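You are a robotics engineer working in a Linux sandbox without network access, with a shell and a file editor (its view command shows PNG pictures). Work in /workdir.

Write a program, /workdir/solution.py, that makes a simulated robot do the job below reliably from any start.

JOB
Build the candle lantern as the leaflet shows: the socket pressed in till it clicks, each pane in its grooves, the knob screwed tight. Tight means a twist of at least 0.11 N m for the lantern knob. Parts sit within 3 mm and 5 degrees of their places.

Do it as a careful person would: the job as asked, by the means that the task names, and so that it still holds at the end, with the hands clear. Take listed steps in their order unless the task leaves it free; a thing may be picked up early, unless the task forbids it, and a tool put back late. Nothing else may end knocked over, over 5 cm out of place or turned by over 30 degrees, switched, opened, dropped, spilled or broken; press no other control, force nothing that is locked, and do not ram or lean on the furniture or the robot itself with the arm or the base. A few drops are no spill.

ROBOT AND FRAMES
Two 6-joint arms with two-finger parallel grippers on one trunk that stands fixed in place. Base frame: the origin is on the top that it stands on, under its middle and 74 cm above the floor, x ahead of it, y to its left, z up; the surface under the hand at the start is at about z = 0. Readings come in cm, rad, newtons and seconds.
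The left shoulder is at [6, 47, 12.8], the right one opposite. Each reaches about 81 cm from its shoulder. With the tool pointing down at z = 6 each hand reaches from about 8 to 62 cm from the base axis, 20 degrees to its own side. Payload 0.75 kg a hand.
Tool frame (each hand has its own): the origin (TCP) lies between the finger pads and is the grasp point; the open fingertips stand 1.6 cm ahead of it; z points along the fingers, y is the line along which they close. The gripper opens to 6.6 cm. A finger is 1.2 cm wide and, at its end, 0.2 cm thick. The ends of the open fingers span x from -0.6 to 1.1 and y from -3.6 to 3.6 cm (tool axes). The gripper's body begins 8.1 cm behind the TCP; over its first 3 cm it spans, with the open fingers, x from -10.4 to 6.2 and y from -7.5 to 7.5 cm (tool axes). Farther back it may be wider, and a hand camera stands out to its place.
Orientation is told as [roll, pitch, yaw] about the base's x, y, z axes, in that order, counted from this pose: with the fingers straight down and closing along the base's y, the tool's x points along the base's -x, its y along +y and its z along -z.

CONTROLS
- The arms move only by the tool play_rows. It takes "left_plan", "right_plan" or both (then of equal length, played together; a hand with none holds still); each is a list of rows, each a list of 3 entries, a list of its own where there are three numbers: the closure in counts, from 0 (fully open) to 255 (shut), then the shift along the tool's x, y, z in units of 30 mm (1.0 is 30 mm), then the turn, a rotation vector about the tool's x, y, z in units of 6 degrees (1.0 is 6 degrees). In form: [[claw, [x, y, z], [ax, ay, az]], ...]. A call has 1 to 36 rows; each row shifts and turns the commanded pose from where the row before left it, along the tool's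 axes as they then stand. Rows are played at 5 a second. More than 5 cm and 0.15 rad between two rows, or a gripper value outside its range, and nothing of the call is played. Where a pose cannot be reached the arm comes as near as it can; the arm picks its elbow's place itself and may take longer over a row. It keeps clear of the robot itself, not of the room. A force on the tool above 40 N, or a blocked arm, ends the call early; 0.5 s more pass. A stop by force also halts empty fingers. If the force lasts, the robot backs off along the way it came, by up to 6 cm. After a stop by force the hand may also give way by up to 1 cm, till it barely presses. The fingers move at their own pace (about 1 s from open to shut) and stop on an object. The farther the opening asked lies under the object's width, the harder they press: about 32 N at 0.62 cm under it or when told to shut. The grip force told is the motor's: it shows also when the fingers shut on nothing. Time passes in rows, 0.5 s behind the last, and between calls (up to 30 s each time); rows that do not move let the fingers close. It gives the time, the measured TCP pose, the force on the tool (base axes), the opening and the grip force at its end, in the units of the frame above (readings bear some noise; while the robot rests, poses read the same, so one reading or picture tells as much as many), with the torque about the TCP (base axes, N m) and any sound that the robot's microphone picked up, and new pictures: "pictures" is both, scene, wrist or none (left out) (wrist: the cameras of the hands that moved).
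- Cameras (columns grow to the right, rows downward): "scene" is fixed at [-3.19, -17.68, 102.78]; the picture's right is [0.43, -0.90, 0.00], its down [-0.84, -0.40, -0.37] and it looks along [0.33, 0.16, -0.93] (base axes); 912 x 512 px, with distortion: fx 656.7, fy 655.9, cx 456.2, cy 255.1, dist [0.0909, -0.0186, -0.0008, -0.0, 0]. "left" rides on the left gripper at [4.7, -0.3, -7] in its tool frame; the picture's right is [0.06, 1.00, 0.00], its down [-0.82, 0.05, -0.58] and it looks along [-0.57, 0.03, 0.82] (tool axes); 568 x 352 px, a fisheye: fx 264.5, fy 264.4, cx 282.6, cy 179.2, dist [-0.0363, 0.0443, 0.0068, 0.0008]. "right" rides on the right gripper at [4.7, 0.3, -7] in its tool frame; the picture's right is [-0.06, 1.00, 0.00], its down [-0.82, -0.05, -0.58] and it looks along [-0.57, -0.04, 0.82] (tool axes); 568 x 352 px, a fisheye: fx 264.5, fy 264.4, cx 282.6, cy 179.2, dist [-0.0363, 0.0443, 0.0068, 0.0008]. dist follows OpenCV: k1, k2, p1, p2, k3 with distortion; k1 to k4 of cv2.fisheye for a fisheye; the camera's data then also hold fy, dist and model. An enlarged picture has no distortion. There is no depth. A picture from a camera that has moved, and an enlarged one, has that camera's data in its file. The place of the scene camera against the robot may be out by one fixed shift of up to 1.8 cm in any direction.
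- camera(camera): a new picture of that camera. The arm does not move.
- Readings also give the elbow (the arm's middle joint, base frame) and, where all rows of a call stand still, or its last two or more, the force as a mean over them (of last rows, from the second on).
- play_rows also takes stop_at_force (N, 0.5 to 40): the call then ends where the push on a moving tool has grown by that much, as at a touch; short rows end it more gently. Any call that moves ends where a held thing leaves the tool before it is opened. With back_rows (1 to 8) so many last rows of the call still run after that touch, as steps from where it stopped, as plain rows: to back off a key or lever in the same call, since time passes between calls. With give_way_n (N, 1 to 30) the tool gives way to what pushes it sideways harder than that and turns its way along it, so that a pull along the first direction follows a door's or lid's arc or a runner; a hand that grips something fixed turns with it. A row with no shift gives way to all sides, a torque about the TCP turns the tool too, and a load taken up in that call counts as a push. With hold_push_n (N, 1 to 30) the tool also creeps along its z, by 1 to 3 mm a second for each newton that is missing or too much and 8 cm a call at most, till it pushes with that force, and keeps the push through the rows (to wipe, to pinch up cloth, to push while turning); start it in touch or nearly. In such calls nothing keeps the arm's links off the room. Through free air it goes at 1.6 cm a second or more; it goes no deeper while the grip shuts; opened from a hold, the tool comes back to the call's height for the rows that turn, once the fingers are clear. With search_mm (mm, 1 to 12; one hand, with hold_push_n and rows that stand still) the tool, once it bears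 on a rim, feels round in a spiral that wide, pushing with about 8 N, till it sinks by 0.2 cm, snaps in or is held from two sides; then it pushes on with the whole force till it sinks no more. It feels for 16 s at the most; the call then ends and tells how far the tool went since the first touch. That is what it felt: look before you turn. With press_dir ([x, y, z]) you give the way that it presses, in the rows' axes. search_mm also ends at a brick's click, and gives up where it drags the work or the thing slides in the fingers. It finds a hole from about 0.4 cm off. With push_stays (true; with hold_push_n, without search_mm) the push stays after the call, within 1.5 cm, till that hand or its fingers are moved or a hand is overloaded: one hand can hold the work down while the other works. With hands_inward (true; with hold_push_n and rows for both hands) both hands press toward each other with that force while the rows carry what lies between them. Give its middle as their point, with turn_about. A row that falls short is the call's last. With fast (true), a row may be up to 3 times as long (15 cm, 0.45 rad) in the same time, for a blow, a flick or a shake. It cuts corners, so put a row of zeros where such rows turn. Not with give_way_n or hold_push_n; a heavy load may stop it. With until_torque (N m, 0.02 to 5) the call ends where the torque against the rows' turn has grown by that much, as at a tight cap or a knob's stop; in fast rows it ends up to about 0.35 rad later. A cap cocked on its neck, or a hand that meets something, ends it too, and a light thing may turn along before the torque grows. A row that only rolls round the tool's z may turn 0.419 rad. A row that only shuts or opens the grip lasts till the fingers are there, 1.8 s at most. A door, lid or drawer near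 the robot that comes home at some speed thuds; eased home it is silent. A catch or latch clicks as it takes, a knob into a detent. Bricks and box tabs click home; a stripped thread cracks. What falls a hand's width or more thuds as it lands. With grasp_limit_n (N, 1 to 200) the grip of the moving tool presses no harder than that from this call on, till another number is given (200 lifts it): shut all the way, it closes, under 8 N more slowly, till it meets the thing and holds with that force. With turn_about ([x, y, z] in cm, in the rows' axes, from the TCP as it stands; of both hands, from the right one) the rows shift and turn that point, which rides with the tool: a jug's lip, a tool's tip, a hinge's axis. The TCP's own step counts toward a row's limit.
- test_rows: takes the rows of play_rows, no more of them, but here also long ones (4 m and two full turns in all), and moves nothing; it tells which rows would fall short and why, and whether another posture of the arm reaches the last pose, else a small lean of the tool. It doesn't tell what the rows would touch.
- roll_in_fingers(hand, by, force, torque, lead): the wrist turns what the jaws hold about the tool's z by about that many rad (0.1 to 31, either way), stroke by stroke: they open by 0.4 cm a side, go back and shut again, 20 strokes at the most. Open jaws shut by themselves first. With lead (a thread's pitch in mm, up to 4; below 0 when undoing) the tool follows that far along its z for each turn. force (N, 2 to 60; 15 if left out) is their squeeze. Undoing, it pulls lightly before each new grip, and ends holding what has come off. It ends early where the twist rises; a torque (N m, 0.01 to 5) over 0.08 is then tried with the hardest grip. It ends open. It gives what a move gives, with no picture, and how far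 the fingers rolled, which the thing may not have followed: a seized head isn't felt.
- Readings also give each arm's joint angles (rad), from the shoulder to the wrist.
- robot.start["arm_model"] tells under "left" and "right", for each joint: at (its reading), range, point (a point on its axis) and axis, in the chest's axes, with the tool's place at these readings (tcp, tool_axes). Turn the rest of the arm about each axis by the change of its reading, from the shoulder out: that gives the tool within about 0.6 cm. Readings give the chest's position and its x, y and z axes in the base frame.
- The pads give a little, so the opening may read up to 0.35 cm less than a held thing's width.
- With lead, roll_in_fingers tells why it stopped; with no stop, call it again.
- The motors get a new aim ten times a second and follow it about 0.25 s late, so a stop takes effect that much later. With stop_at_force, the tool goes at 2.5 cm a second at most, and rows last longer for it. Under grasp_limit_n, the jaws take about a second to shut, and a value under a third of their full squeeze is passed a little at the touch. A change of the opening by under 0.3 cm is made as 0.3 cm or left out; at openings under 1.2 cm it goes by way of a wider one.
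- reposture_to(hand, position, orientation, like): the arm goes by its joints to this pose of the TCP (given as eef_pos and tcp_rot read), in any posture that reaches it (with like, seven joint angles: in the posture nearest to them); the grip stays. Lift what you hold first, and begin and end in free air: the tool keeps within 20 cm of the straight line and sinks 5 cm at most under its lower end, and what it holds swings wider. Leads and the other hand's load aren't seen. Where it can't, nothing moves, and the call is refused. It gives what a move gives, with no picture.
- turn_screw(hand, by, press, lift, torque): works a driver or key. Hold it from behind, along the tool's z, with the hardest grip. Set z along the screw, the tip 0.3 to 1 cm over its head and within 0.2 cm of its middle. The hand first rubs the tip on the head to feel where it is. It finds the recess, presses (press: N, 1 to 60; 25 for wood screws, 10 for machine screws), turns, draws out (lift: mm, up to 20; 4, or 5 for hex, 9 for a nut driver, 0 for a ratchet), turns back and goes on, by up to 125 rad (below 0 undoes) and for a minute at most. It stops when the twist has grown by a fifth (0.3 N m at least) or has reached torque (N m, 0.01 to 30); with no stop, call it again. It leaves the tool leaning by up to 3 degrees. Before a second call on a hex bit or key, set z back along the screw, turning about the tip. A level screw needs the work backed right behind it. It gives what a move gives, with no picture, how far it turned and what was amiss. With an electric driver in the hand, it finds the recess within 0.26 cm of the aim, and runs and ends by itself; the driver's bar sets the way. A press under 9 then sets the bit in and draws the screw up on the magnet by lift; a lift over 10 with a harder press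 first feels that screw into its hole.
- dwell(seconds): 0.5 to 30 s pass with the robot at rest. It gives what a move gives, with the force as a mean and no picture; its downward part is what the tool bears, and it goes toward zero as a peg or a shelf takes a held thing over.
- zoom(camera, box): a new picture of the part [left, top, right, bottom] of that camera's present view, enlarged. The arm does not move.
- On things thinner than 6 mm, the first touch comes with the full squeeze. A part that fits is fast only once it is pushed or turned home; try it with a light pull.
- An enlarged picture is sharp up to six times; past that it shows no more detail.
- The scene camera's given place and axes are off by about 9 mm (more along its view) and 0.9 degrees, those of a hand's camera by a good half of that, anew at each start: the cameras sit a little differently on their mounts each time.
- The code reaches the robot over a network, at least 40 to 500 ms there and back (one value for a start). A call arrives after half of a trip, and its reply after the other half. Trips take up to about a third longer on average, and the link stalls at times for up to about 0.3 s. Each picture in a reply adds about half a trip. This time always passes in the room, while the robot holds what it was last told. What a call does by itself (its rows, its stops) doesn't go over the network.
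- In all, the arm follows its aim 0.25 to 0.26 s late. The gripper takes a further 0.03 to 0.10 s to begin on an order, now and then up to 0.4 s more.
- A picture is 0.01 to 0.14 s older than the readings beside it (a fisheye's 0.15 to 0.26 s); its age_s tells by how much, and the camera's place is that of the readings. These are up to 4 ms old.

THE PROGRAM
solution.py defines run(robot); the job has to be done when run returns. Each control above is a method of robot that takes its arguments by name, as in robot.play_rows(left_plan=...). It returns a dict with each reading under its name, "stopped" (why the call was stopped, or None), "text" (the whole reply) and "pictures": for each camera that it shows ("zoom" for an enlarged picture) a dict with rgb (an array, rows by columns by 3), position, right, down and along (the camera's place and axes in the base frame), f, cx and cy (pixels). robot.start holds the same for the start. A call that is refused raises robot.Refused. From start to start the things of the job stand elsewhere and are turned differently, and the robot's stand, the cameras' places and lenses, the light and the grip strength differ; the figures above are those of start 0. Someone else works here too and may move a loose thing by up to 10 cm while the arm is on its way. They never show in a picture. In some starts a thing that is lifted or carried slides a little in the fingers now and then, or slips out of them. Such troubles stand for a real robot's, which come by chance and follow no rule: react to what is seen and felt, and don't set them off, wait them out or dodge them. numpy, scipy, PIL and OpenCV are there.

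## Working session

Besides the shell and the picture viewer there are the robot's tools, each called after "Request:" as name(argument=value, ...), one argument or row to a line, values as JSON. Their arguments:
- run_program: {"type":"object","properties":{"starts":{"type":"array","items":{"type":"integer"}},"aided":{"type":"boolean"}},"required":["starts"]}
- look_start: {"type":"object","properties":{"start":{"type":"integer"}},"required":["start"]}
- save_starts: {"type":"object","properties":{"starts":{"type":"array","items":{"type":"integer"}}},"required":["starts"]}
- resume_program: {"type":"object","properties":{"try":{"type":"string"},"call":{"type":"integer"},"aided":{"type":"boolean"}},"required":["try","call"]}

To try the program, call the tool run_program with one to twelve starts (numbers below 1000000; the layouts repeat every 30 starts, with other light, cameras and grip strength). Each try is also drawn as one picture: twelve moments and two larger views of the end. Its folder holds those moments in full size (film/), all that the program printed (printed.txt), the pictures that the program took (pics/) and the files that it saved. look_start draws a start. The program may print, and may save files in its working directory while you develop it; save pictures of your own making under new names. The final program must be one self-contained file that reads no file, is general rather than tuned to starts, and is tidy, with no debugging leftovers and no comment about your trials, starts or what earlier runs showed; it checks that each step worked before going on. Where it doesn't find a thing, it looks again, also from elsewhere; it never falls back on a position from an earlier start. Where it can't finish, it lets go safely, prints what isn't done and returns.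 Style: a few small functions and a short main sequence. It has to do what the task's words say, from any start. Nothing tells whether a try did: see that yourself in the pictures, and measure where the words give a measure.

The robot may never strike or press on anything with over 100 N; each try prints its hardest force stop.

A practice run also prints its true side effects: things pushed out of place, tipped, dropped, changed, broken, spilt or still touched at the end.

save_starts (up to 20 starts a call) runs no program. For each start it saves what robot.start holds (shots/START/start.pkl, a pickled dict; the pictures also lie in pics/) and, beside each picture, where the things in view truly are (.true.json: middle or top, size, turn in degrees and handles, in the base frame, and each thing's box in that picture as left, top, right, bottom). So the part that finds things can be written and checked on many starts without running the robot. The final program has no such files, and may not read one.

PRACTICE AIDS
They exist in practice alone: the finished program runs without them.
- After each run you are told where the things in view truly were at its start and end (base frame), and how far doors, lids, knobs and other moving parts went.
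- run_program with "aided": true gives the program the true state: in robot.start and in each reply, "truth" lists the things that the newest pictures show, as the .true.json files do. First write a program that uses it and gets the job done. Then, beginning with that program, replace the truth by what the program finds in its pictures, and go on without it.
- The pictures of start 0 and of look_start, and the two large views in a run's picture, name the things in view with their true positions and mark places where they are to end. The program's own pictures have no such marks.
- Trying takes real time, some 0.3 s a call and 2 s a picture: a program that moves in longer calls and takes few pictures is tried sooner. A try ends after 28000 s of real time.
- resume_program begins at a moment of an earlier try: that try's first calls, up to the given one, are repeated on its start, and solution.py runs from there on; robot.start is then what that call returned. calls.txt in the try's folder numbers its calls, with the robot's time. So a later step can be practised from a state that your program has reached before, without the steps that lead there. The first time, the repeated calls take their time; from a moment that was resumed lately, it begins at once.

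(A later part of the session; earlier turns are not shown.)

```bash
cd /workdir && sed -n 1,420p lantern.py
```

```text
"""Builds the candle lantern. Lengths are in cm; poses are 4x4 matrices in the base frame."""
from collections import namedtuple
from functools import cached_property, lru_cache

import cv2
import numpy as np
from scipy.spatial.transform import Rotation

QUARTER = np.pi / 2
DOWN = np.diag([-1.0, 1.0, -1.0])


class Trouble(Exception):
    """A step did not work out."""


# ---------------------------------------------------------------- geometry

def frame(p=(0, 0, 0), R=np.eye(3)):
    T = np.eye(4)
    T[:3, :3], T[:3, 3] = R, p
    return T


def rot(v):
    return cv2.Rodrigues(np.array(v, float))[0]


def rotvec(T):
    return Rotation.from_matrix(T[:3, :3]).as_rotvec()


def spin(yaw, p=(0, 0, 0)):
    return frame(p, rot([0, 0, yaw]))


def tool(p, yaw=0.0, lean=0.0):
    return frame(p, rot([0, 0, yaw]) @ rot([0, lean, 0]) @ DOWN)


def inv(T):
    return frame(-T[:3, :3].T @ T[:3, 3], T[:3, :3].T)


def apply(T, P):
    return np.asarray(P, float) @ T[:3, :3].T + T[:3, 3]


def place(T, pieces):
    return [apply(T, piece) for piece in pieces]


def raised(T, dz):
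    return frame((0, 0, dz)) @ T


def nudged(T, step):
    return frame(T[:3, 3] + step[:3], rot(step[3:]) @ T[:3, :3])


def offset(T, start):
    return np.r_[T[:3, 3] - start[:3, 3], rotvec(T @ inv(start))]


def heading(T):
    return np.arctan2(-T[0, 1], T[1, 1])


def upright(T):
    return spin(heading(T), T[:3, 3])


def norm(v):
    return np.linalg.norm(v, axis=-1)


def wrap(angle):
    return (angle + np.pi) % (2 * np.pi) - np.pi


# ---------------------------------------------------------------- the kit

def block(hx, hy, z0, z1, x=0.0, y=0.0):
    return np.array([[x + a * hx, y + b * hy, z] for a in (-1, 1) for b in (-1, 1) for z in (z0, z1)])


def turned(*profile):
    a = np.arange(48) * np.pi / 24
    return np.vstack([np.c_[r * np.cos(a), r * np.sin(a), np.full(48, z)] for r, z in profile])


def fingers(gap, up=0.0):
    """Both fingers in the tool frame, from that far above their tips."""
    one = np.array([[x, gap / 2 + y, 1.6 - s] for s in (up, 6.8)
                    for x in (-0.24 - 0.338 * s, 0.74 + 0.22 * s) for y in (0.089 * s, 0.22 + 0.393 * s)])
    return [one, one * [1, -1, 1]]


# A tone weighs log(red, green, blue) so that the part is brighter than what lies behind it.
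BLUE, BRASS, RED, AMBER, PALE, DARK = (-1, 0, 1), (0, 1, -1), (2, -2, 0), (3, -2, -1), (-1.5, 0, 1.5), (0, -1, 0)
# A colour is a range of log(red / green), log(blue / green) and log(green), less those of the table.
LIGHT_BLUE = (-0.6, 0.3, -0.9), (-0.27, 0.7, 0.9)
WOOD = (-0.09, -0.14, -0.9), (0.09, 0.14, 0.6)
HOLE = (-9, -9, -9), (9, 9, -0.85)
ROW = (np.arange(4) - 1.5) * 4.6

# pieces: convex hulls or four-cornered faces, from the middle of the foot; sides: turns that look alike; grasp: where the TCP goes
Part = namedtuple("Part", "pieces tone colour sides grasp width", defaults=(1, None, 0))
PARTS = {
    "base": Part([block(5.6, 5.6, 0, 2.2)], BLUE, LIGHT_BLUE, 4, (0.25, 3.83, 3.0), 3.55),
    "socket": Part([turned((2.1, 0), (2.1, 2.6))], BRASS, ((-0.1, -2, -2), (0.5, -0.42, 1)), 24, (0.25, 0, 3.05), 4.2),
    "candle": Part([turned((1.8, 0), (1.8, 5))], PALE, ((-0.27, 0.1, -0.2), (-0.07, 0.36, 1)), 24, (0.25, 0, 4.7), 3.6),
    "post": Part([block(0.8, 0.8, 0, 10)], BLUE, LIGHT_BLUE, 1, (0.25, 0, 9.7), 1.6),
    "pane": Part([block(3.55, 0.15, 0, 7.8), block(3.55, 0.15, 0, 7.8)[1::2]], AMBER, None, 2, (-0.25, 0, 7.6), 0.3),
    "crown": Part([block(5.6, 1.465, 0, 1.8, y=s) for s in (-4.135, 4.135)]
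                  + [block(1.465, 5.6, 0, 1.8, x=s) for s in (-4.135, 4.135)], BLUE, LIGHT_BLUE, 4, (0.25, 4.135, 2.0), 2.93),
    "roof": Part([np.vstack([block(5.2, 5.2, 0.6, 0.8), block(1.6, 1.6, 2.5, 2.6)]), turned((1.6, 2.6), (1.6, 4.45))],
                 DARK, ((-0.33, 0.15, -2), (-0.1, 0.45, -0.45)), 4, (0.25, 0, 4.6), 3.2),
    "cowl": Part([turned((2.5, 0), (2.5, 0.1), (0.8, 0.9)), turned((0.8, 0.9), (0.8, 1.6))],
                 RED, ((0.13, -0.6, -1.6), (0.6, 0.05, 0.8)), 24, (0.25, 0, 2.45), 1.6),
    "knob": Part([turned((0.8, 0), (0.8, 0.4)), turned((0.7, 0.4), (1.27, 0.7), (1.27, 1.8), (0.78, 2.3))],
                 BRASS, ((0, -1.3, -1), (0.24, -0.2, 1)), 24, (0, 0, 2.3), 2.6),
    "posts": Part([block(0.8, 0.8, 2, 10.5, y=y) for y in ROW], BLUE, LIGHT_BLUE),
    "panes": Part([block(3.55, 0.15, 2, 8.3, y=y) for y in ROW], RED, ((0.12, -1, -1), (0.6, -0.1, 0.4))),
}
POSTS, PANES = ([f"{kind} {k + 1}" for k in range(4)] for kind in ("post", "pane"))
RACKED, UPTURNED, LYING = POSTS + PANES, "upturned cowl", "lying knob"
PARTS.update({name: PARTS[name[:4]] for name in RACKED})
PARTS[UPTURNED] = PARTS["cowl"]._replace(pieces=place(frame((0, 0, 1.6), DOWN), PARTS["cowl"].pieces), width=5.0)
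PARTS[LYING] = PARTS["knob"]._replace(pieces=place(frame((-1.2, 0, 1.3), rot([0, QUARTER, 0])), PARTS["knob"].pieces), sides=4)
# How a part may lie after a fall; the height at which it is then gripped; the height and lean of the hand once it is upright.
FALLS = {"cowl": (UPTURNED, 1.55, 5.6, -1.3), "knob": (LYING, 1.3, 1.8, -0.7)}
LOOSE = ("base", "socket", "candle", "crown", "roof", "cowl", "knob")
RACKS = {"posts": block(1.6, 9.2, 0, 2), "panes": block(4.8, 9.2, 0, 2)}

# The leaflet's steps: the part, its seat from the foot of the base, and how far above that it first meets the lantern.
STEPS = ([("socket", frame((0, 0, 1.1)), 1.1), ("candle", frame((0, 0, 1.25)), 2.45)]
         + [(name, spin(k * QUARTER) @ frame((4, -4, 1.0)), 1.2) for k, name in enumerate(POSTS)]
         + [(name, spin(k * QUARTER) @ frame((0, -4, 2.2)), 8.8) for k, name in enumerate(PANES)]
         + [("crown", frame((0, 0, 10.2)), 0.8), ("roof", frame((0, 0, 11.35)), 0.6),
            ("cowl", frame((0, 0, 16.0)), 2.1), ("knob", frame((0, 0, 18.0)), 0.15)])

# How far beside its seat a part is held for a look at it and at the lantern.
ASIDE = {"candle": 9, "crown": 9, "roof": 9, "cowl": 11}
# The twist in N m to which the knob is turned: the 0.11 that are asked for, and a margin for the readings.
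TIGHT = 0.15


# ---------------------------------------------------------------- seeing

def sample(image, u, outside=0.0):
    grid = np.ascontiguousarray(u, np.float32).reshape(len(u), -1, 2)
    values = cv2.remap(image, grid, None, cv2.INTER_LINEAR, borderValue=[outside] * 4)
    return values.reshape(u.shape[:-1] + image.shape[2:])


def within(colours, colour):
    return np.all((colours > colour[0]) & (colours < colour[1]), axis=-1)


class View:
    """A picture, the pose of its camera and the pieces that hide a part of it."""

    def __init__(self, picture, camera, hidden=()):
        self.picture, self.camera, self.hidden = picture, camera, list(hidden)
        self.log = np.log(picture["rgb"].astype(np.float32) + 6)

    def pixels(self, P):
        x, y, z = apply(inv(self.camera), P).T
        lens = self.picture
        if lens.get("model") == "fisheye":
            r = np.hypot(x, y) + 1e-9
            angle = np.minimum(np.arctan2(r, z), 1.5)
            scale = angle * np.polyval(np.r_[lens["dist"][::-1], 1], angle ** 2) / r
        else:
            scale = 1 / np.maximum(z, 0.5)
        return np.c_[lens["f"] * x * scale + lens["cx"], lens.get("fy", lens["f"]) * y * scale + lens["cy"]]

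    def contour(self, piece):
        """Points along the silhouette of a convex piece, with their pixels and outward normals."""
        hull = cv2.convexHull(self.pixels(piece).astype(np.float32), returnPoints=False).ravel()
        ring = piece[np.r_[hull, hull[0]]]
        along = np.r_[0, np.cumsum(np.minimum(norm(np.diff(self.pixels(ring), axis=0)), 600))]
        s = np.linspace(0, along[-1], max(24, int(along[-1] / 4)), endpoint=False) + 0.5
        P, ahead = (np.column_stack([np.interp(s + d, along, c) for c in ring.T]) for d in (0, 0.01))
        u = self.pixels(P)
        tangent = self.pixels(ahead) - u
        return P, u, np.c_[tangent[:, 1], -tangent[:, 0]] / (norm(tangent)[:, None] + 1e-12)

    def mask(self, pieces, grow=0):
        mask = np.zeros(self.log.shape[:2], np.uint8)
        for piece in pieces:
            cv2.fillPoly(mask, [np.round(self.contour(piece)[1] * 8).astype(np.int32)], 1, shift=3)
        return cv2.dilate(mask, np.ones((2 * grow + 1,) * 2, np.uint8))

    def outline(self, pieces, blocked):
        """The silhouette of several pieces together with the rims of their faces, and the share of it that is in sight."""
        contours = [self.contour(piece) for piece in pieces]
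        P, u, n = (np.vstack(c) for c in zip(*contours))
        face = np.repeat([len(piece) == 4 for piece in pieces], [len(contour[0]) for contour in contours])
        outer = face | (sample(self.mask(pieces), u + 2.5 * n) == 0)
        keep = outer & (sample(blocked, u, 1) == 0)
        return P[keep], u[keep], n[keep], keep.sum() / max(outer.sum(), 1)

    @cached_property
    def chroma(self):
        return cv2.GaussianBlur(self.log @ np.float32([[1, 0, 0], [-1, -1, 1], [0, 1, 0]]), (0, 0), 0.7)

    @cached_property
    def wood(self):
        bare = within(self.chroma, ((0.2, -0.57, 3.8), (0.4, -0.31, 6)))
        return np.median(self.chroma[bare], axis=0) if bare.any() else np.float32([0.3, -0.44, 4.8])

    @lru_cache(maxsize=2)
    def shade(self, tone):
        """The picture in one tone. For the see-through panes, the grain of dark patches is subdued."""
        shade = (np.log(self.picture["rgb"] + np.float32(40)) if tone == AMBER else self.log) @ np.float32(tone)
        return cv2.GaussianBlur(np.minimum(shade, 0.45 - self.wood[1]) if tone == BRASS else shade, (0, 0), 1.0)

    def shows(self, colour):
        return within(self.chroma - self.wood, colour)

    def on_plane(self, image, grid):
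        u = self.pixels(grid.reshape(-1, 3)).reshape(*grid.shape[:2], 2)
        return sample(np.uint8(image) & (1 - self.mask(self.hidden, 2)), u)


def search(view, shade, blocked, pieces, T, reach, turns):
    """The shift over the table and the turn at which an outline meets the most edges."""
    step = np.clip(norm(np.diff(view.pixels(T[:3, 3] + np.eye(3)[:2] * reach / 17), axis=0))[0], 1, 20)
    slope = np.dstack(np.gradient(cv2.GaussianBlur(shade, (0, 0), step / 1.5))[::-1]) * (1 - blocked[..., None]) * (1 + step)
    shifts = np.mgrid[-reach:reach:25j, -reach:reach:25j, 0:1].reshape(3, -1).T
    most, best = 0, T
    for G in (T @ spin(turn) for turn in turns):
        P, _, n, _ = view.outline(place(G, pieces), blocked * 0)
        if len(P) >= 10:
            few = slice(None, None, len(P) // 80 + 1)
            u = view.pixels((P[few, None] + shifts).reshape(-1, 3)).reshape(-1, len(shifts), 2)
            votes = np.clip(-(sample(slope, u) * n[few, None]).sum(2), -0.1, 0.2).mean(0)
            if votes.max() > most:
                most, best = votes.max(), frame(shifts[votes.argmax()]) @ G
    return best


def edges(shade, u, n, span):
    """The steepest fall of the shade along each normal, and whether it is a clear one."""
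    s = np.arange(-span - 2, span + 3)
    profile = sample(shade, u[:, None] + s[:, None] * n[:, None])
    fall = (profile[:, :-2] - profile[:, 2:]) / 2
    i, k = (fall * np.exp(-(s[1:-1] / span) ** 2 / 2))[:, 1:-1].argmax(1) + 1, np.arange(len(u))
    a, b, c = fall[k, i - 1], fall[k, i], fall[k, i + 1]
    distance = s[i + 1] + np.clip((a - c) / np.minimum(a - 2 * b + c, -1e-6) / 2, -1, 1)
    return u + distance[:, None] * n, (b > 0.03) & (b >= a) & (b >= c)


def fit(view, pieces, tone, T, spread, reach=0, turns=(0,), hidden=()):
    """Lays the outline of a model on the picture. Gives its pose and the shares of it that match and are in sight."""
    shade, blocked = view.shade(tone), view.mask(view.hidden + list(hidden), 4)
    blocked[:3] = blocked[-3:] = blocked[:, :3] = blocked[:, -3:] = 1
    if reach:
        T = search(view, shade, blocked, pieces, T, reach, turns)
    start, prior = T, 1 / np.array(spread) ** 2
    for span in (14, 8, 5, 3, 3):
        P, u, n, seen = view.outline(place(T, pieces), blocked)
        if len(P) < 10:
            return T, 0.0, 0.0
        edge, clear = edges(shade, u, n, span)
        P, alike = apply(inv(T), P), n @ n.T > 0.75
        weight, even = 1, 60 / np.maximum(alike.sum(1), 8)
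        if len(pieces[-1]) == 4:  # a thin plate is placed by its short ends
            weight = even = 60 / np.maximum((alike & (abs(n @ u.T - (n * u).sum(1)[:, None]) < 20)).sum(1), 4)

        def miss(T):
            return ((view.pixels(apply(T, P)) - edge) * n).sum(1)
        for _ in range(4):
            r = miss(T)
            J = np.array([(miss(nudged(T, e * 1e-4)) - r) / 1e-4 for e in np.eye(6)]).T
            w = clear * weight / (1 + (4 * r / span) ** 2) / (span / 3) ** 2
            T = nudged(T, -np.linalg.solve(J.T @ (J * w[:, None]) + np.diag(prior), J.T @ (w * r) + prior * offset(T, start)))
    slack = max(1.2, 0.035 * view.picture["f"] / norm(apply(T, P.mean(0)) - view.camera[:3, 3]))
    return T, np.average(clear & (abs(miss(T)) < slack), weights=even), seen


def best_fit(view, pieces, tone, guesses, spread, merit=lambda T: 0, **options):
    """The fit that matches best, of those from several guesses. The first guess is favoured."""
    fits = [fit(view, pieces, tone, T, spread, **options) for T in guesses]
    return max(fits, key=lambda f: f[1] + merit(f[0]) - min(norm(offset(f[0], guesses[0]) * [0.15, 0.15, 0.25, 1, 1, 1]), 0.15))


def weakest(view, part, T):
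    """How well the piece of a part matches that matches worst."""
    return min(np.prod(fit(view, [piece], part.tone, T, [0.3, 0.3, 0.3, 0.05, 0.01, 0.02], 0.6)[1:]) for piece in part.pieces)


def ending(view, pane):
    """How sharply the streak of a pane that is seen edge-on ends where its outline does."""
    u, patch, total = view.contour(pane)[1], np.mgrid[-2:3, 1:9].reshape(2, -1).T, 0
    for way in (1, -1):
        end = u[way * u[:, 1] > max(way * u[:, 1]) - 2].mean(0) + np.array([[0, 0], [-15, 0], [15, 0]])[:, None]
        fall = sample(view.shade(AMBER), end - way * patch) - sample(view.shade(AMBER), end + way * patch)
        total += min(fall.mean(1) @ [2, -1, -1], 0.4)
    return total


def likeness(view, name, T):
    """How well the colours inside, around and at the middle of an outline suit the part."""
    part, free = PARTS[name], view.mask(view.hidden, 3) == 0
    pieces, own, wood = place(T, part.pieces), view.shows(part.colour), view.shows(WOOD)

    def share(of, region):
        return of[region & free].mean() if (region & free).any() else 0.5
    score = share(own, view.mask(pieces) > 0) * share(wood, view.mask(pieces, 7) > view.mask(pieces, 3))
    if name in ("base", "crown"):
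        score *= share(wood if name == "crown" else ~wood, view.mask(place(T, [block(1, 1, 1, 1.1)])) > 0)
    if name == "knob":
        score *= np.exp(-25 * share(view.shows(HOLE), view.mask(place(T, [turned((0.7, 1), (0.7, 2))])) > 0))
    return score


def sightings(view, name):
    """Scores and poses of the patches in a view that could be the part."""
    part, corners = PARTS[name], np.vstack(PARTS[name].pieces)
    grid = np.mgrid[-36:36:0.25, -36:36:0.25, 0:1][..., 0].transpose(1, 2, 0) + np.r_[view.camera[:2, 3], corners[:, 2].mean()]
    shown, size = np.float32(view.on_plane(view.shows(part.colour), grid)), np.int32(4 * np.ptp(corners, axis=0)[1::-1])
    fill = cv2.GaussianBlur(3 * cv2.blur(shown, size) - 3 * cv2.blur(shown, size + 12), (0, 0), 1.5)
    peaks = (fill > 0.2) & (fill == cv2.dilate(fill, np.ones((13, 13))))
    found = []
    for middle in grid[peaks][np.argsort(-fill[peaks])[:5]]:
        T, match, seen = fit(view, part.pieces, part.tone, frame(middle * [1, 1, 0]),
                             [2, 2, 0.7, 0.04, 0.04, 0.1], 3, np.arange(12 if part.sides == 4 else 1) * QUARTER / 12)
        if seen > 0.5:
            found.append((match * seen ** 0.5 * likeness(view, name, T) * np.exp(-(T[2, 3] / 2.5) ** 2), T))
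    return found


# ---------------------------------------------------------------- an arm

JOINTS = [0, 1, 3, 4, 5, 6]
WRIST = (0, 0, -20)
FRICTION = np.array([1.5, 12, 8, 3, 4, 3.5]) / 1000


class Arm:
    """Moves one arm along joint paths, making up for its friction and for the lean of its wrist."""

    def __init__(self, robot, name, obstacles):
        self.robot, self.name, self.side, self.obstacles = robot, name, 1 if name == "left" else -1, obstacles
        model, chest = robot.start["arm_model"][name], np.array(robot.start["chest position"])
        self.axes = np.array(model["axis"])[JOINTS]
        self.axes /= norm(self.axes)[:, None]
        self.points = np.array(model["point"])[JOINTS] + chest
        self.q0, self.limits = np.array(model["at"])[JOINTS], np.array(model["range"])[JOINTS]
        self.T0 = frame(model["tcp"] + chest, Rotation.from_matrix(np.array(model["tool_axes"]).T).as_matrix())
        self.shoulder, self.lens = self.points[1], robot.start["pictures"][name]
        self.claw, self.way, self.load, self.heard = 0, np.zeros(6), [], ""
        self.lean, self.baseline, self.mark = np.zeros(3), 10.0, None
        self.read(robot.start)
        self.aim = self.q
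        axes = Rotation.from_matrix(np.c_[self.lens["right"], self.lens["down"], self.lens["along"]]).as_matrix()
        self.eye = inv(self.T) @ frame(self.lens["position"], axes)

    def read(self, reply):
        self.reply, self.gap, self.push = reply, reply[self.name + "_finger_gap"], reply[self.name + "_wrist_force"][2]
        self.heard += str(reply.get("heard", ""))
        told = frame(reply[self.name + "_eef_pos"], Rotation.from_euler("xyz", reply[self.name + "_tcp_rot"]).as_matrix() @ DOWN)
        self.q = np.array(reply[self.name + "_joint angles"])[JOINTS]
        T, J = self.chain(self.q)
        self.q = self.q + np.linalg.solve(J.T @ J + 1e-3 * np.eye(6), J.T @ offset(told, T))

    def chain(self, q):
        T, axes, points = np.eye(4), [], []
        for axis, point, angle in zip(self.axes, self.points, q - self.q0):
            axes.append(T[:3, :3] @ axis)
            points.append(apply(T, point))
            T = T @ frame(point - rot(axis * angle) @ point, rot(axis * angle))
        T = T @ self.T0
        return T, np.c_[np.cross(axes, T[:3, 3] - np.array(points)), axes].T

    def pose(self, q):
        T, J = self.chain(q)
        return nudged(T, np.r_[0, 0, 0, J[3:, 3:] @ self.lean])

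    @property
    def T(self):
        return self.pose(self.q)

    def ik(self, goal, q):
        for _ in range(25):
            T, J = self.chain(q)
            error = offset(goal, nudged(T, np.r_[0, 0, 0, J[3:, 3:] @ self.lean]))
            if norm(error[:3]) < 0.003 and norm(error[3:]) < 1e-4:
                return q if np.all((q > self.limits[:, 0] + 0.05) & (q < self.limits[:, 1] - 0.05)) else None
            step = np.linalg.lstsq(J, error, rcond=None)[0]
            q = q + step / max(1, abs(step).max() / 0.4)
        return None

    def bearing(self, T):
        return np.arctan2(*(T[:2, 3] - self.shoulder[:2])[::-1])

    def level(self, T, again=False):
        """Learns the lean of the wrist from the seen pose of a level thing, and gives that pose anew.
        If the thing is seen again, the shift that it seems to have made tells the twist of the wrist."""
        seen, axes = inv(self.T) @ T, self.chain(self.q)[1][3:, 3:]
        for _ in range(3):
            error, tilts = np.cross((self.T @ seen)[:3, 2], [0, 0, 1])[:2], axes[:2, :2]
            self.lean[:2] += np.linalg.solve(tilts.T @ tilts + 0.01 * np.eye(2), tilts.T @ error)
        if again:
            way, shift = np.array([self.T, self.T @ seen])[:, :2, 3] - self.mark
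            self.baseline = 0.8 * self.baseline + way @ way
            if norm(shift) < 0.15 * norm(way):
                self.lean[2] += (way[0] * shift[1] - way[1] * shift[0]) / self.baseline * axes[2, 2]
        self.mark = np.array([self.T, self.T @ seen])[:, :2, 3]
        return upright(self.T @ seen)

    def play(self, commands):
        """Plays a list of joint commands as rows. Tells whether they ran to their end."""
        rows = []
        for a, b in zip([self.aim] + commands, commands):
            step = offset(self.chain(b)[0], self.chain(a)[0])
            poses = [self.chain(q)[0] for q in np.linspace(a, b, 2 + int(max(norm(step[:3]) / 4.5, norm(step[3:]) / 0.14)))]
```

```bash
cd /workdir && sed -n 420,830p lantern.py
```

```text
            poses = [self.chain(q)[0] for q in np.linspace(a, b, 2 + int(max(norm(step[:3]) / 4.5, norm(step[3:]) / 0.14)))]
            steps = [inv(before) @ after for before, after in zip(poses, poses[1:])]
            rows += [[self.claw, list(s[:3, 3] / 3), list(rotvec(s) / np.radians(6))] for s in steps]
        self.aim = commands[-1]
        for i in range(0, len(rows), 36):
            self.read(self.robot.play_rows(**{self.name + "_plan": rows[i:i + 36]}))
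            if self.reply["stopped"] or "out of reach" in self.reply["text"]:
                self.aim = self.q
                if "left the tool" in str(self.reply["stopped"]):
                    self.load = []
                    raise Trouble("a part slipped from the fingers")
                return False
        return True

    def follow(self, path, trust=1.0):
        """Leads each joint by its friction; that share of the miss that is trusted is made up for from now on."""
        commands = []
        for a, b in zip([self.q] + path, path):
            self.way = np.where(abs(b - a) > 1e-4, np.sign(b - a), self.way)
            commands.append(b + self.way * FRICTION)
        if self.play(commands + commands[-1:]):
            self.aim = self.aim + trust * (self.q - path[-1])
        elif trust:
            raise Trouble("the arm did not get through")

    def joints(self, poses):
        path = [self.q]
        for T in poses:
            path.append(self.ik(T, path[-1]))
            if path[-1] is None:
                raise Trouble("a pose is out of reach")
        return path[1:]

    def move(self, goal, pace=2.5, trust=1.0):
        step = offset(goal, self.T)
        self.follow(self.joints(nudged(self.T, s * step) for s in eased(max(norm(step[:3]) / pace, norm(step[3:]) / 0.1))), trust)

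    def roll(self, T):
        return wrap(heading(T) - self.bearing(T))

    def stretch(self, T):
        return norm(apply(T, WRIST) - self.shoulder)

    def drawn_in(self, T, limit=58.0):
        """The pose, shifted along the arm as far as it takes to reach it."""
        *out, up = apply(T, WRIST) - self.shoulder
        reach = np.clip(norm(out), 19, np.sqrt(limit ** 2 - up ** 2))
        return frame(np.r_[np.multiply(out, reach / norm(out) - 1), 0]) @ T

    def route(self, goal, height):
        """Poses that lead up, across and round the mast, and down to the goal."""
        limit = max(58, self.stretch(self.T), self.stretch(goal))
        up, down = ([T] + [self.drawn_in(raised(T, s * rise), limit) for s in eased(abs(rise) / 2.5) if rise > 0]
                    for T in (self.T, goal) for rise in [height - T[2, 3]])
        a, b = (np.r_[T[:3, 3], self.roll(T), rotvec(spin(-heading(T)) @ T @ frame(R=DOWN))] for T in (up[-1], down[-1]))
        across = []
        for s in eased(max(norm(b[:3] - a[:3]) / 3, norm(b[3:] - a[3:]) / 0.1)):
            p, turn = (a + s * (b - a))[:3], (a + np.clip(1.4 * s - 0.2, 0, 1) * (b - a))[3:]
            p[:2] *= 1 + max(18 / norm(p[:2]) - 1, 0) * min(1, 5 * s, 5 * (1 - s))
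            across.append(self.drawn_in(spin(self.bearing(frame(p)) + turn[0], p) @ frame(R=rot(turn[1:]) @ DOWN), limit))
        return up[1:], across[:-1], down[::-1]

    def travel(self, goal):
        """Goes by the lowest route that keeps clear of all things, also of one that has been moved unseen."""
        tops, lowest = self.obstacles(), 9.5 + max([1.6] + [piece[:, 2].max() for piece in self.load])
        options = []
        for height in np.arange(lowest, 33, 2.5):
            up, across, down = self.route(goal, height)
            cost = sum(max(2.5 - self.clearance(tops, T), 0) ** 2 for T in across) + height / 50
            options.append((cost + 8 * any(self.ik(T, self.q) is None for T in up[-1:]), up + across + down))
            if options[-1][0] < 1:
                break
        self.follow(self.joints(min(options, key=lambda option: option[0])[1]))

    def clearance(self, tops, G, gap=None):
        """The distance from the hand and its load, coming down to the pose G, to the nearest of these points."""
        half = (self.gap if gap is None else gap) / 2
        P = apply(inv(G), tops[norm(tops[:, :2] - G[:2, 3]) < 16])
        boxes = [block(1.1, half + 1, 0, 1.6, 0.2), block(2.3, half + 2.6, -2, -1.2), block(2, 3, -6, -5.8, 5),
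                 block(3, 7.8, -8, -7.8), block(5.3, 4, -9, -8.1, -5.3)] + self.load
        return min(norm(np.maximum(np.maximum(box.min(0) - (0, 0, 99) - P, P - box.max(0)), 0)).min(initial=9) for box in boxes)

    def strain(self, G, tops, gap=None):
        """What speaks against working at the pose G: a stretched or folded arm, a wound-up wrist, things in the way."""
        stretch, roll = self.stretch(raised(G, 4)), self.roll(G)
        if stretch > 59.6 or abs(roll) > 2.8:
            return 1000 + stretch
        folded = min(15.3 + 4 * abs(roll + 0.12 * self.side), 19.3) - norm((apply(G, (0, 0, -7)) - self.shoulder)[:2])
        return (max(stretch - 55, 0) ** 2 / 2 + stretch / 50 + 12 * max(folded, 0) + roll ** 2 / 4
                + 8 * max(2 - self.clearance(tops, G, gap), 0) ** 2)

    def land(self, goal, tolerance=0.05, limit=99):
        """Comes down on the goal from the same side each time, until it is met or the push passes the limit."""
        for attempt in range(10):
            start, end = self.joints([raised(goal, 1.2), goal]) + np.array([[0.008, 0, 0, 0.015, 0, 0.015], [0] * 6])
            self.follow([(self.q + start) / 2, start, start] + list(np.linspace(start, end, 4)[1:]), max(1 / (1 + attempt), 0.3))
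            if self.misplaced(goal) < tolerance + attempt * 0.006 or self.push > limit:
                break

    def sink(self, z):
        """Goes on straight down from a landing, to that height."""
        step = self.joints([raised(self.T, z - self.T[2, 3])])[0] - self.q
        self.play(list(self.aim + np.outer([0.25, 0.5, 0.75, 1, 1], step)))

    def misplaced(self, goal):
        """How far to the side the low points of the load, or the TCP, are from where they would be at the goal."""
        P = np.vstack(self.load + [np.zeros((0 if self.load else 1, 3))])
        P = P[P[:, 2] > P[:, 2].max() - 0.7]
        return norm((apply(self.T, P) - apply(goal, P))[:, :2]).max()

    def grip(self, gap):
        self.claw = float(np.clip(255 * (1 - gap / 6.6), 0, 255))
        self.play([self.aim])

    def twist(self, angle):
        """Rolls the hand clockwise by its last joint alone. Gives the torque against that."""
        self.play([self.aim - np.eye(6)[5] * angle])
        return self.reply[self.name + "_torque"][2]

    def view(self, picture, q=None):
        T = self.pose(self.q if q is None else q)
        return View(picture, T @ self.eye, place(T, fingers(self.gap)))

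    def look(self, pieces=None):
        """The whole picture, or an enlarged one of these pieces."""
        if pieces is None:
            return self.view(self.robot.camera(camera=self.name)["pictures"][self.name])
        u, size = self.view(self.lens).pixels(np.vstack(pieces)), self.lens["rgb"].shape[1::-1]
        middle, half = (u.min(0) + u.max(0)) / 2, np.maximum(np.ptp(u, axis=0) / 2 + 25, 70)
        corner = np.clip(middle - half, 0, np.subtract(size, 140))
        box = np.r_[corner, np.clip(middle + half, corner + 140, size)].astype(int).tolist()
        return self.view(self.robot.zoom(camera=self.name, box=box)["pictures"]["zoom"])

    def calibrate(self):
        """Finds where the camera truly sits from the outline of the fingers."""
        self.grip(3.3)
        for x, y in ((26, 25), (20, 18), (32, 30), (18, 28)):
            self.travel(tool((x, y * self.side, 26), -self.side * QUARTER / 2))
            view = self.look(place(self.T, [block(2, 4, 1, 2)]))
            for reach in (1.8, 0, 0):
                view.hidden = place(self.T, fingers(self.gap, 4.5))
                T, match, _ = fit(view, fingers(self.gap), DARK, self.T, [0.5, 0.5, 0.5, 0.002, 0.002, 0.003], reach)
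                view.camera = self.T @ inv(T) @ view.camera
            if match > 0.85:
                self.eye = inv(self.T) @ view.camera
                return self.grip(6.6)
        raise Trouble("the fingers are not seen")

    def park(self):
        self.travel(tool((26, 55 * self.side, 30), -self.side * QUARTER / 2))


def eased(length):
    s = np.linspace(0, 1, int(length) + 3)[1:]
    return s / 2 + (1 - np.cos(np.pi * s)) / 4


# ---------------------------------------------------------------- the table

CELL = 0.5
GRID = np.mgrid[-15:75:CELL, -80:60:CELL, 0:1][..., 0].transpose(1, 2, 0)
MAST = turned((2.8, 0), (2.8, 80))
SURVEY = {"left": (38, 28, 18, 8), "right": (-9, -20, -31, -42, -53, -64)}


def stamp(heights, pieces, grow=0):
    """Enters the tops of these pieces in a height map."""
    for piece in pieces:
        cells = np.zeros(heights.shape, np.uint8)
        cv2.fillConvexPoly(cells, cv2.convexHull(np.int32(np.round((piece - GRID[0, 0])[:, 1::-1] / CELL))), 1)
        heights = np.maximum(heights, cv2.dilate(cells, np.ones((2 * int(grow / CELL) + 1,) * 2)) * piece[:, 2].max())
    return heights


def room(taken):
    return cv2.distanceTransform(np.uint8(~taken), cv2.DIST_L2, 5) * CELL


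def turns_of(name):
    return [spin(2 * np.pi * k / PARTS[name].sides) for k in range(PARTS[name].sides)]


def on_table(T):
    return spin(heading(T), T[:3, 3] * [1, 1, 0])


class Table:
    """Finds the things on the table and keeps track of them."""

    def __init__(self, robot):
        self.arms = self.left, self.right = Arm(robot, "left", self.tops), Arm(robot, "right", self.tops)
        self.where, self.built, self.failed, self.busy, self.site, self.source = {}, {}, [], None, None, None
        self.fixed = stamp(np.full(GRID.shape[:2], 0.0), [MAST])

    def use(self, arm):
        if self.busy not in (None, arm):
            self.busy.park()
        self.busy = arm
        return arm

    def sweep(self, x=25, shift=0):
        shots = []
        for arm in self.arms:
            self.use(arm).grip(6.6)
            for y in SURVEY[arm.name]:
                arm.travel(arm.drawn_in(tool((x, y + shift, 32), -arm.side * QUARTER), 59.5))
                shots.append((arm, arm.look().picture, arm.q))
        return shots

    def spotted(self, views, name):
        """Notes the best sighting of a part, if there is one. One on top of another thing counts for less."""
        others = self.tops([name])[:, :2]
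        found = [(score * (1 if name in RACKS or norm(others - T[:2, 3]).min() > 0.6 else 0.6), T)
                 for view in views for score, T in sightings(view, name)]
        score, T = max(found, key=lambda f: f[0], default=(0, None))
        if score > 0.3:
            self.where[name] = on_table(T)
        return score > 0.3

    def recognise(self, shots, names):
        """Notes these parts and gives the views. While one is missing, more shots are taken from elsewhere."""
        for track in ((36, 5), (18, -5), None):
            views = [arm.view(picture, q) for arm, picture, q in shots]
            names = [name for name in names if not self.spotted(views, name)]
            if not names:
                return views
            if track:
                shots += self.sweep(*track)
        raise Trouble(f"no sight of the {names[0]}")

    def chart(self, shots):
        """Notes all parts. Whatever else is not bare table is taken to rise steeply from its rim."""
        bare = np.zeros(GRID.shape[:2], bool)
        for view in self.recognise(shots, tuple(RACKS) + LOOSE):
            wood = cv2.erode(np.uint8(view.shows(WOOD)), np.ones((3, 3)))
            bare |= (view.on_plane(wood, GRID) > 0) & (norm(GRID[..., :2] - view.camera[:2, 3]) < 48)
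        bare |= stamp(self.fixed * 0, self.pieces(self.where), 3) > 0
        heights = np.minimum(3 * room(bare), 27) * cv2.morphologyEx(np.uint8(~bare), cv2.MORPH_OPEN, np.ones((5, 5)))
        self.fixed = stamp(heights, [MAST])

    def measure_rack(self, rack, side=0):
        """Looks closely at a rack, which from afar may have been taken for one shifted by a slot."""
        arm, part, was = self.use(self.left), PARTS[rack], self.where[rack]
        guesses = [was @ frame((x, y, 0)) for x in (0, -3, 3) for y in (0, -4.6, 4.6)]
        for back in (0, 4, -4):
            arm.travel(arm.drawn_in(tool(was[:3, 3] + (0, 0, 23), heading(was)) @ frame((back, side, 0))))
            view = arm.look([piece for T in guesses for piece in place(T, part.pieces)])
            fits = [fit(view, part.pieces, part.tone, T, [1, 1, 1, 0.05, 0.05, 0.1], 2.3, (-0.1, 0, 0.1)) for T in guesses]
            score, T = max(((match * seen + weakest(view, part, T), T) for T, match, seen in fits), key=lambda f: f[0])
            if score > 0.6:
                self.where[rack] = arm.level(T, again=side < 0) if side else on_table(T)
                return
        raise Trouble(f"no sight of the {rack}")

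    def measure_roof(self, side):
        """Measures the roof with the right hand, from above and that far to the side."""
        arm = self.use(self.right)
        for tries_left in (2, 1, 0):
            T = self.where["roof"]
            arm.travel(arm.drawn_in(tool(T[:3, 3] + (0, 0, 21), arm.bearing(T)) @ frame((0, side, 0))))
            self.spotted([arm.look()], "roof")
            try:
                self.where["roof"] = arm.level(self.measure(arm, "roof"), again=side < 0)
                return
            except Trouble:
                if not tries_left:
                    raise
                self.find_again(arm, "roof")

    def explore(self):
        """Charts the table. Each hand looks at a level thing from two sides, to learn the lean and the twist of its wrist."""
        self.right.park()
        for arm in self.arms:
            self.use(arm).calibrate()
        shots = self.sweep()
        self.chart(shots)
        for side in (4, -4):
            self.measure_roof(side)
        for side in (4, -4):
            self.measure_rack("posts", side)
        self.chart(shots)
        for rack in RACKS:
            self.measure_rack(rack)
            T = self.where.pop(rack)
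            self.fixed = stamp(self.fixed, [apply(T, RACKS[rack])])
            self.where.update({f"{rack[:-1]} {4 - k}": T @ frame((0, y, 0.5)) for k, y in enumerate(ROW)})

    def pieces(self, names):
        return [piece for name in names for piece in place(self.where[name], PARTS[name].pieces)]

    def lantern(self, names=None):
        """The pieces of the parts built so far, from the foot of the base."""
        return [piece for name in (self.built if names is None else names) for piece in place(self.built[name], PARTS[name].pieces)]

    def heights(self, without=()):
        pieces = self.pieces(set(self.where) - set(without))
        return stamp(self.fixed, pieces + (place(self.where["base"], self.lantern()) if self.built and "base" not in without else []))

    def tops(self, without=()):
        heights = self.heights(without)
        return np.c_[GRID[heights > 0][:, :2], heights[heights > 0]]

    def measure(self, arm, name, reach=2.5):
        """Looks closely at a part where it is thought to be. With no reach, it has been measured just before."""
        part, was = PARTS[name], self.where[name]
        racked = name in RACKED
        pieces = [np.maximum(piece, (-9, -9, 1.5)) for piece in part.pieces] if racked else part.pieces
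        view = arm.look(place(was, pieces))
        flat = reach and part.sides == 4
        spread = [1, 1, 1, 0.05, 0.05, 0.1] if flat else [1, 1, 0.3, 0.01, 0.01, 0.05] if racked else [1, 1, 0.2, 0.003, 0.003, 0.003]
        T, match, seen = fit(view, pieces, part.tone, was, spread, reach, np.arange(-2, 3) * 0.06 if flat else (0,))
        if racked:
            guesses = [frame(np.r_[T[:2, 3], was[2, 3]], was[:3, :3]) @ frame((x, 0, 0)) for x in (0, -0.5, 0.5, -1, 1, -1.5, 1.5)]
            T, match, seen = best_fit(view, pieces, part.tone, guesses, spread, reach=0.5)
        if match < 0.4 or seen < 0.3 or abs(T[2, 3] - was[2, 3]) > 1.5 or (reach and not racked and likeness(view, name, T) < 0.3):
            raise Trouble(f"the {name} is not where it was")
        self.where[name] = upright(T)
        return T

    def find_again(self, arm, name):
        """Looks for a part around where it was, then all over the table."""
        arm.grip(6.6)
        was = self.where[name]
        for turn in (0, 1.2, -1.2):
            arm.travel(arm.drawn_in(tool(was[:3, 3] + (0, 0, 27), arm.bearing(was) + turn)))
            if self.spotted([arm.look()], name):
                return
        self.recognise(self.sweep(), [name])


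# ---------------------------------------------------------------- carrying

def radius(name):
    return norm(np.vstack(PARTS[name].pieces)[:, :2]).max()


def opening(name):
    return min(PARTS[name].width + (1.3 if PARTS[name].tone == BLUE else 2), 6.6)


def hold_as(arm, name, held):
    arm.held, arm.load = held, place(held, PARTS[name].pieces)


def take(arm, name, T, hold):
    """Comes down round a part at T and closes the hand on it."""
    goal = T @ hold
    arm.move(goal, 1, trust=0)
    if abs(arm.T[2, 3] - goal[2, 3]) > 0.1:
        arm.move(raised(goal, np.clip(goal[2, 3] - arm.T[2, 3], -0.3, 0.3)), trust=0)
    if arm.T[2, 3] > goal[2, 3] + 0.5:
        raise Trouble("the fingers landed on something")
    arm.grip(0)
    if not holds(arm, name):
        raise Trouble("the hand is empty")
    seen = inv(arm.T) @ T
    hold_as(arm, name, frame((seen[0, 3], inv(hold)[1, 3], seen[2, 3]), inv(hold)[:3, :3]))


def holds(arm, name):
    return arm.claw == 255 and -0.45 < arm.gap - PARTS[name].width < 0.25 and arm.gap > 0.08


def let_go(arm, name):
    arm.grip(opening(name))
    arm.load = []


class Porter(Table):
    """Fetches parts with either hand."""

    def best_grasp(self, name, arms, detour=0):
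        """The arm and the pose of its hand on the part that suit best. All but an upright left hand cost the detour."""
        (x, y, z), tops = PARTS[name].grasp, self.tops([name])
        # On a pane the hand leans about its foot, which has to stay in sight of the camera.
        depth, leans = (z, (0, -0.1)) if name in PANES else (1, (0, -0.15, -0.3, -0.45, -0.6, 0.15, 0.3))
        grasps = [turn @ tool((0, y, z - depth), yaw, lean) @ frame((-x, 0, -depth)) for turn in turns_of(name)
                  for yaw in ((0, np.pi) if y else (QUARTER / 2,) if name == "roof" else (0,)) for lean in leans]

        def cost(arm, hold):
            G = self.where[name] @ hold
            tried = sum(abs(wrap(heading(G) - yaw)) < 0.4 for yaw in self.failed)
            return (arm.strain(G, tops, opening(name)) + 12 * norm(hold[:2, 2]) + tried + 0.5 * (arm is not self.busy)
                    + detour * (arm is not self.left or hold[2, 2] > -0.999))
        return min(((arm, hold) for arm in arms for hold in grasps), key=lambda choice: cost(*choice))

    def pick(self, name, arm, hold):
        """Looks at a part from above and again from close by, closes the hand on it and lifts it."""
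        part = PARTS[name]
        over = np.vstack(part.pieces)[:, 2].max() + 2 - part.grasp[2]
        self.failed.append(heading(self.where[name] @ hold))
        self.use(arm).grip(6.6)
        side, height = (4.6, 10) if name in PANES else (0, 11 if part.sides == 4 else 6)
        arm.travel(arm.drawn_in(raised(self.where[name] @ hold @ frame((0, side, 0)), height), 59))
        self.measure(arm, name)
        arm.grip(opening(name))
        arm.land(raised(self.where[name] @ hold, over), 0.1)
        if name not in RACKED:
            self.measure(arm, name, 0)
        take(arm, name, self.where[name], hold)
        self.source, self.failed = (name, self.where.pop(name)), []
        arm.move(raised(arm.T, 2.2), 1)

    def carry(self, name, choose, deliver):
        """Picks a part up and delivers it, trying again after each mishap."""
        for tries_left in range(9, -1, -1):
            grasp = None if self.busy.load else choose()
            try:
                if grasp:
                    self.pick(name, *grasp)
                return deliver(self.busy)
```

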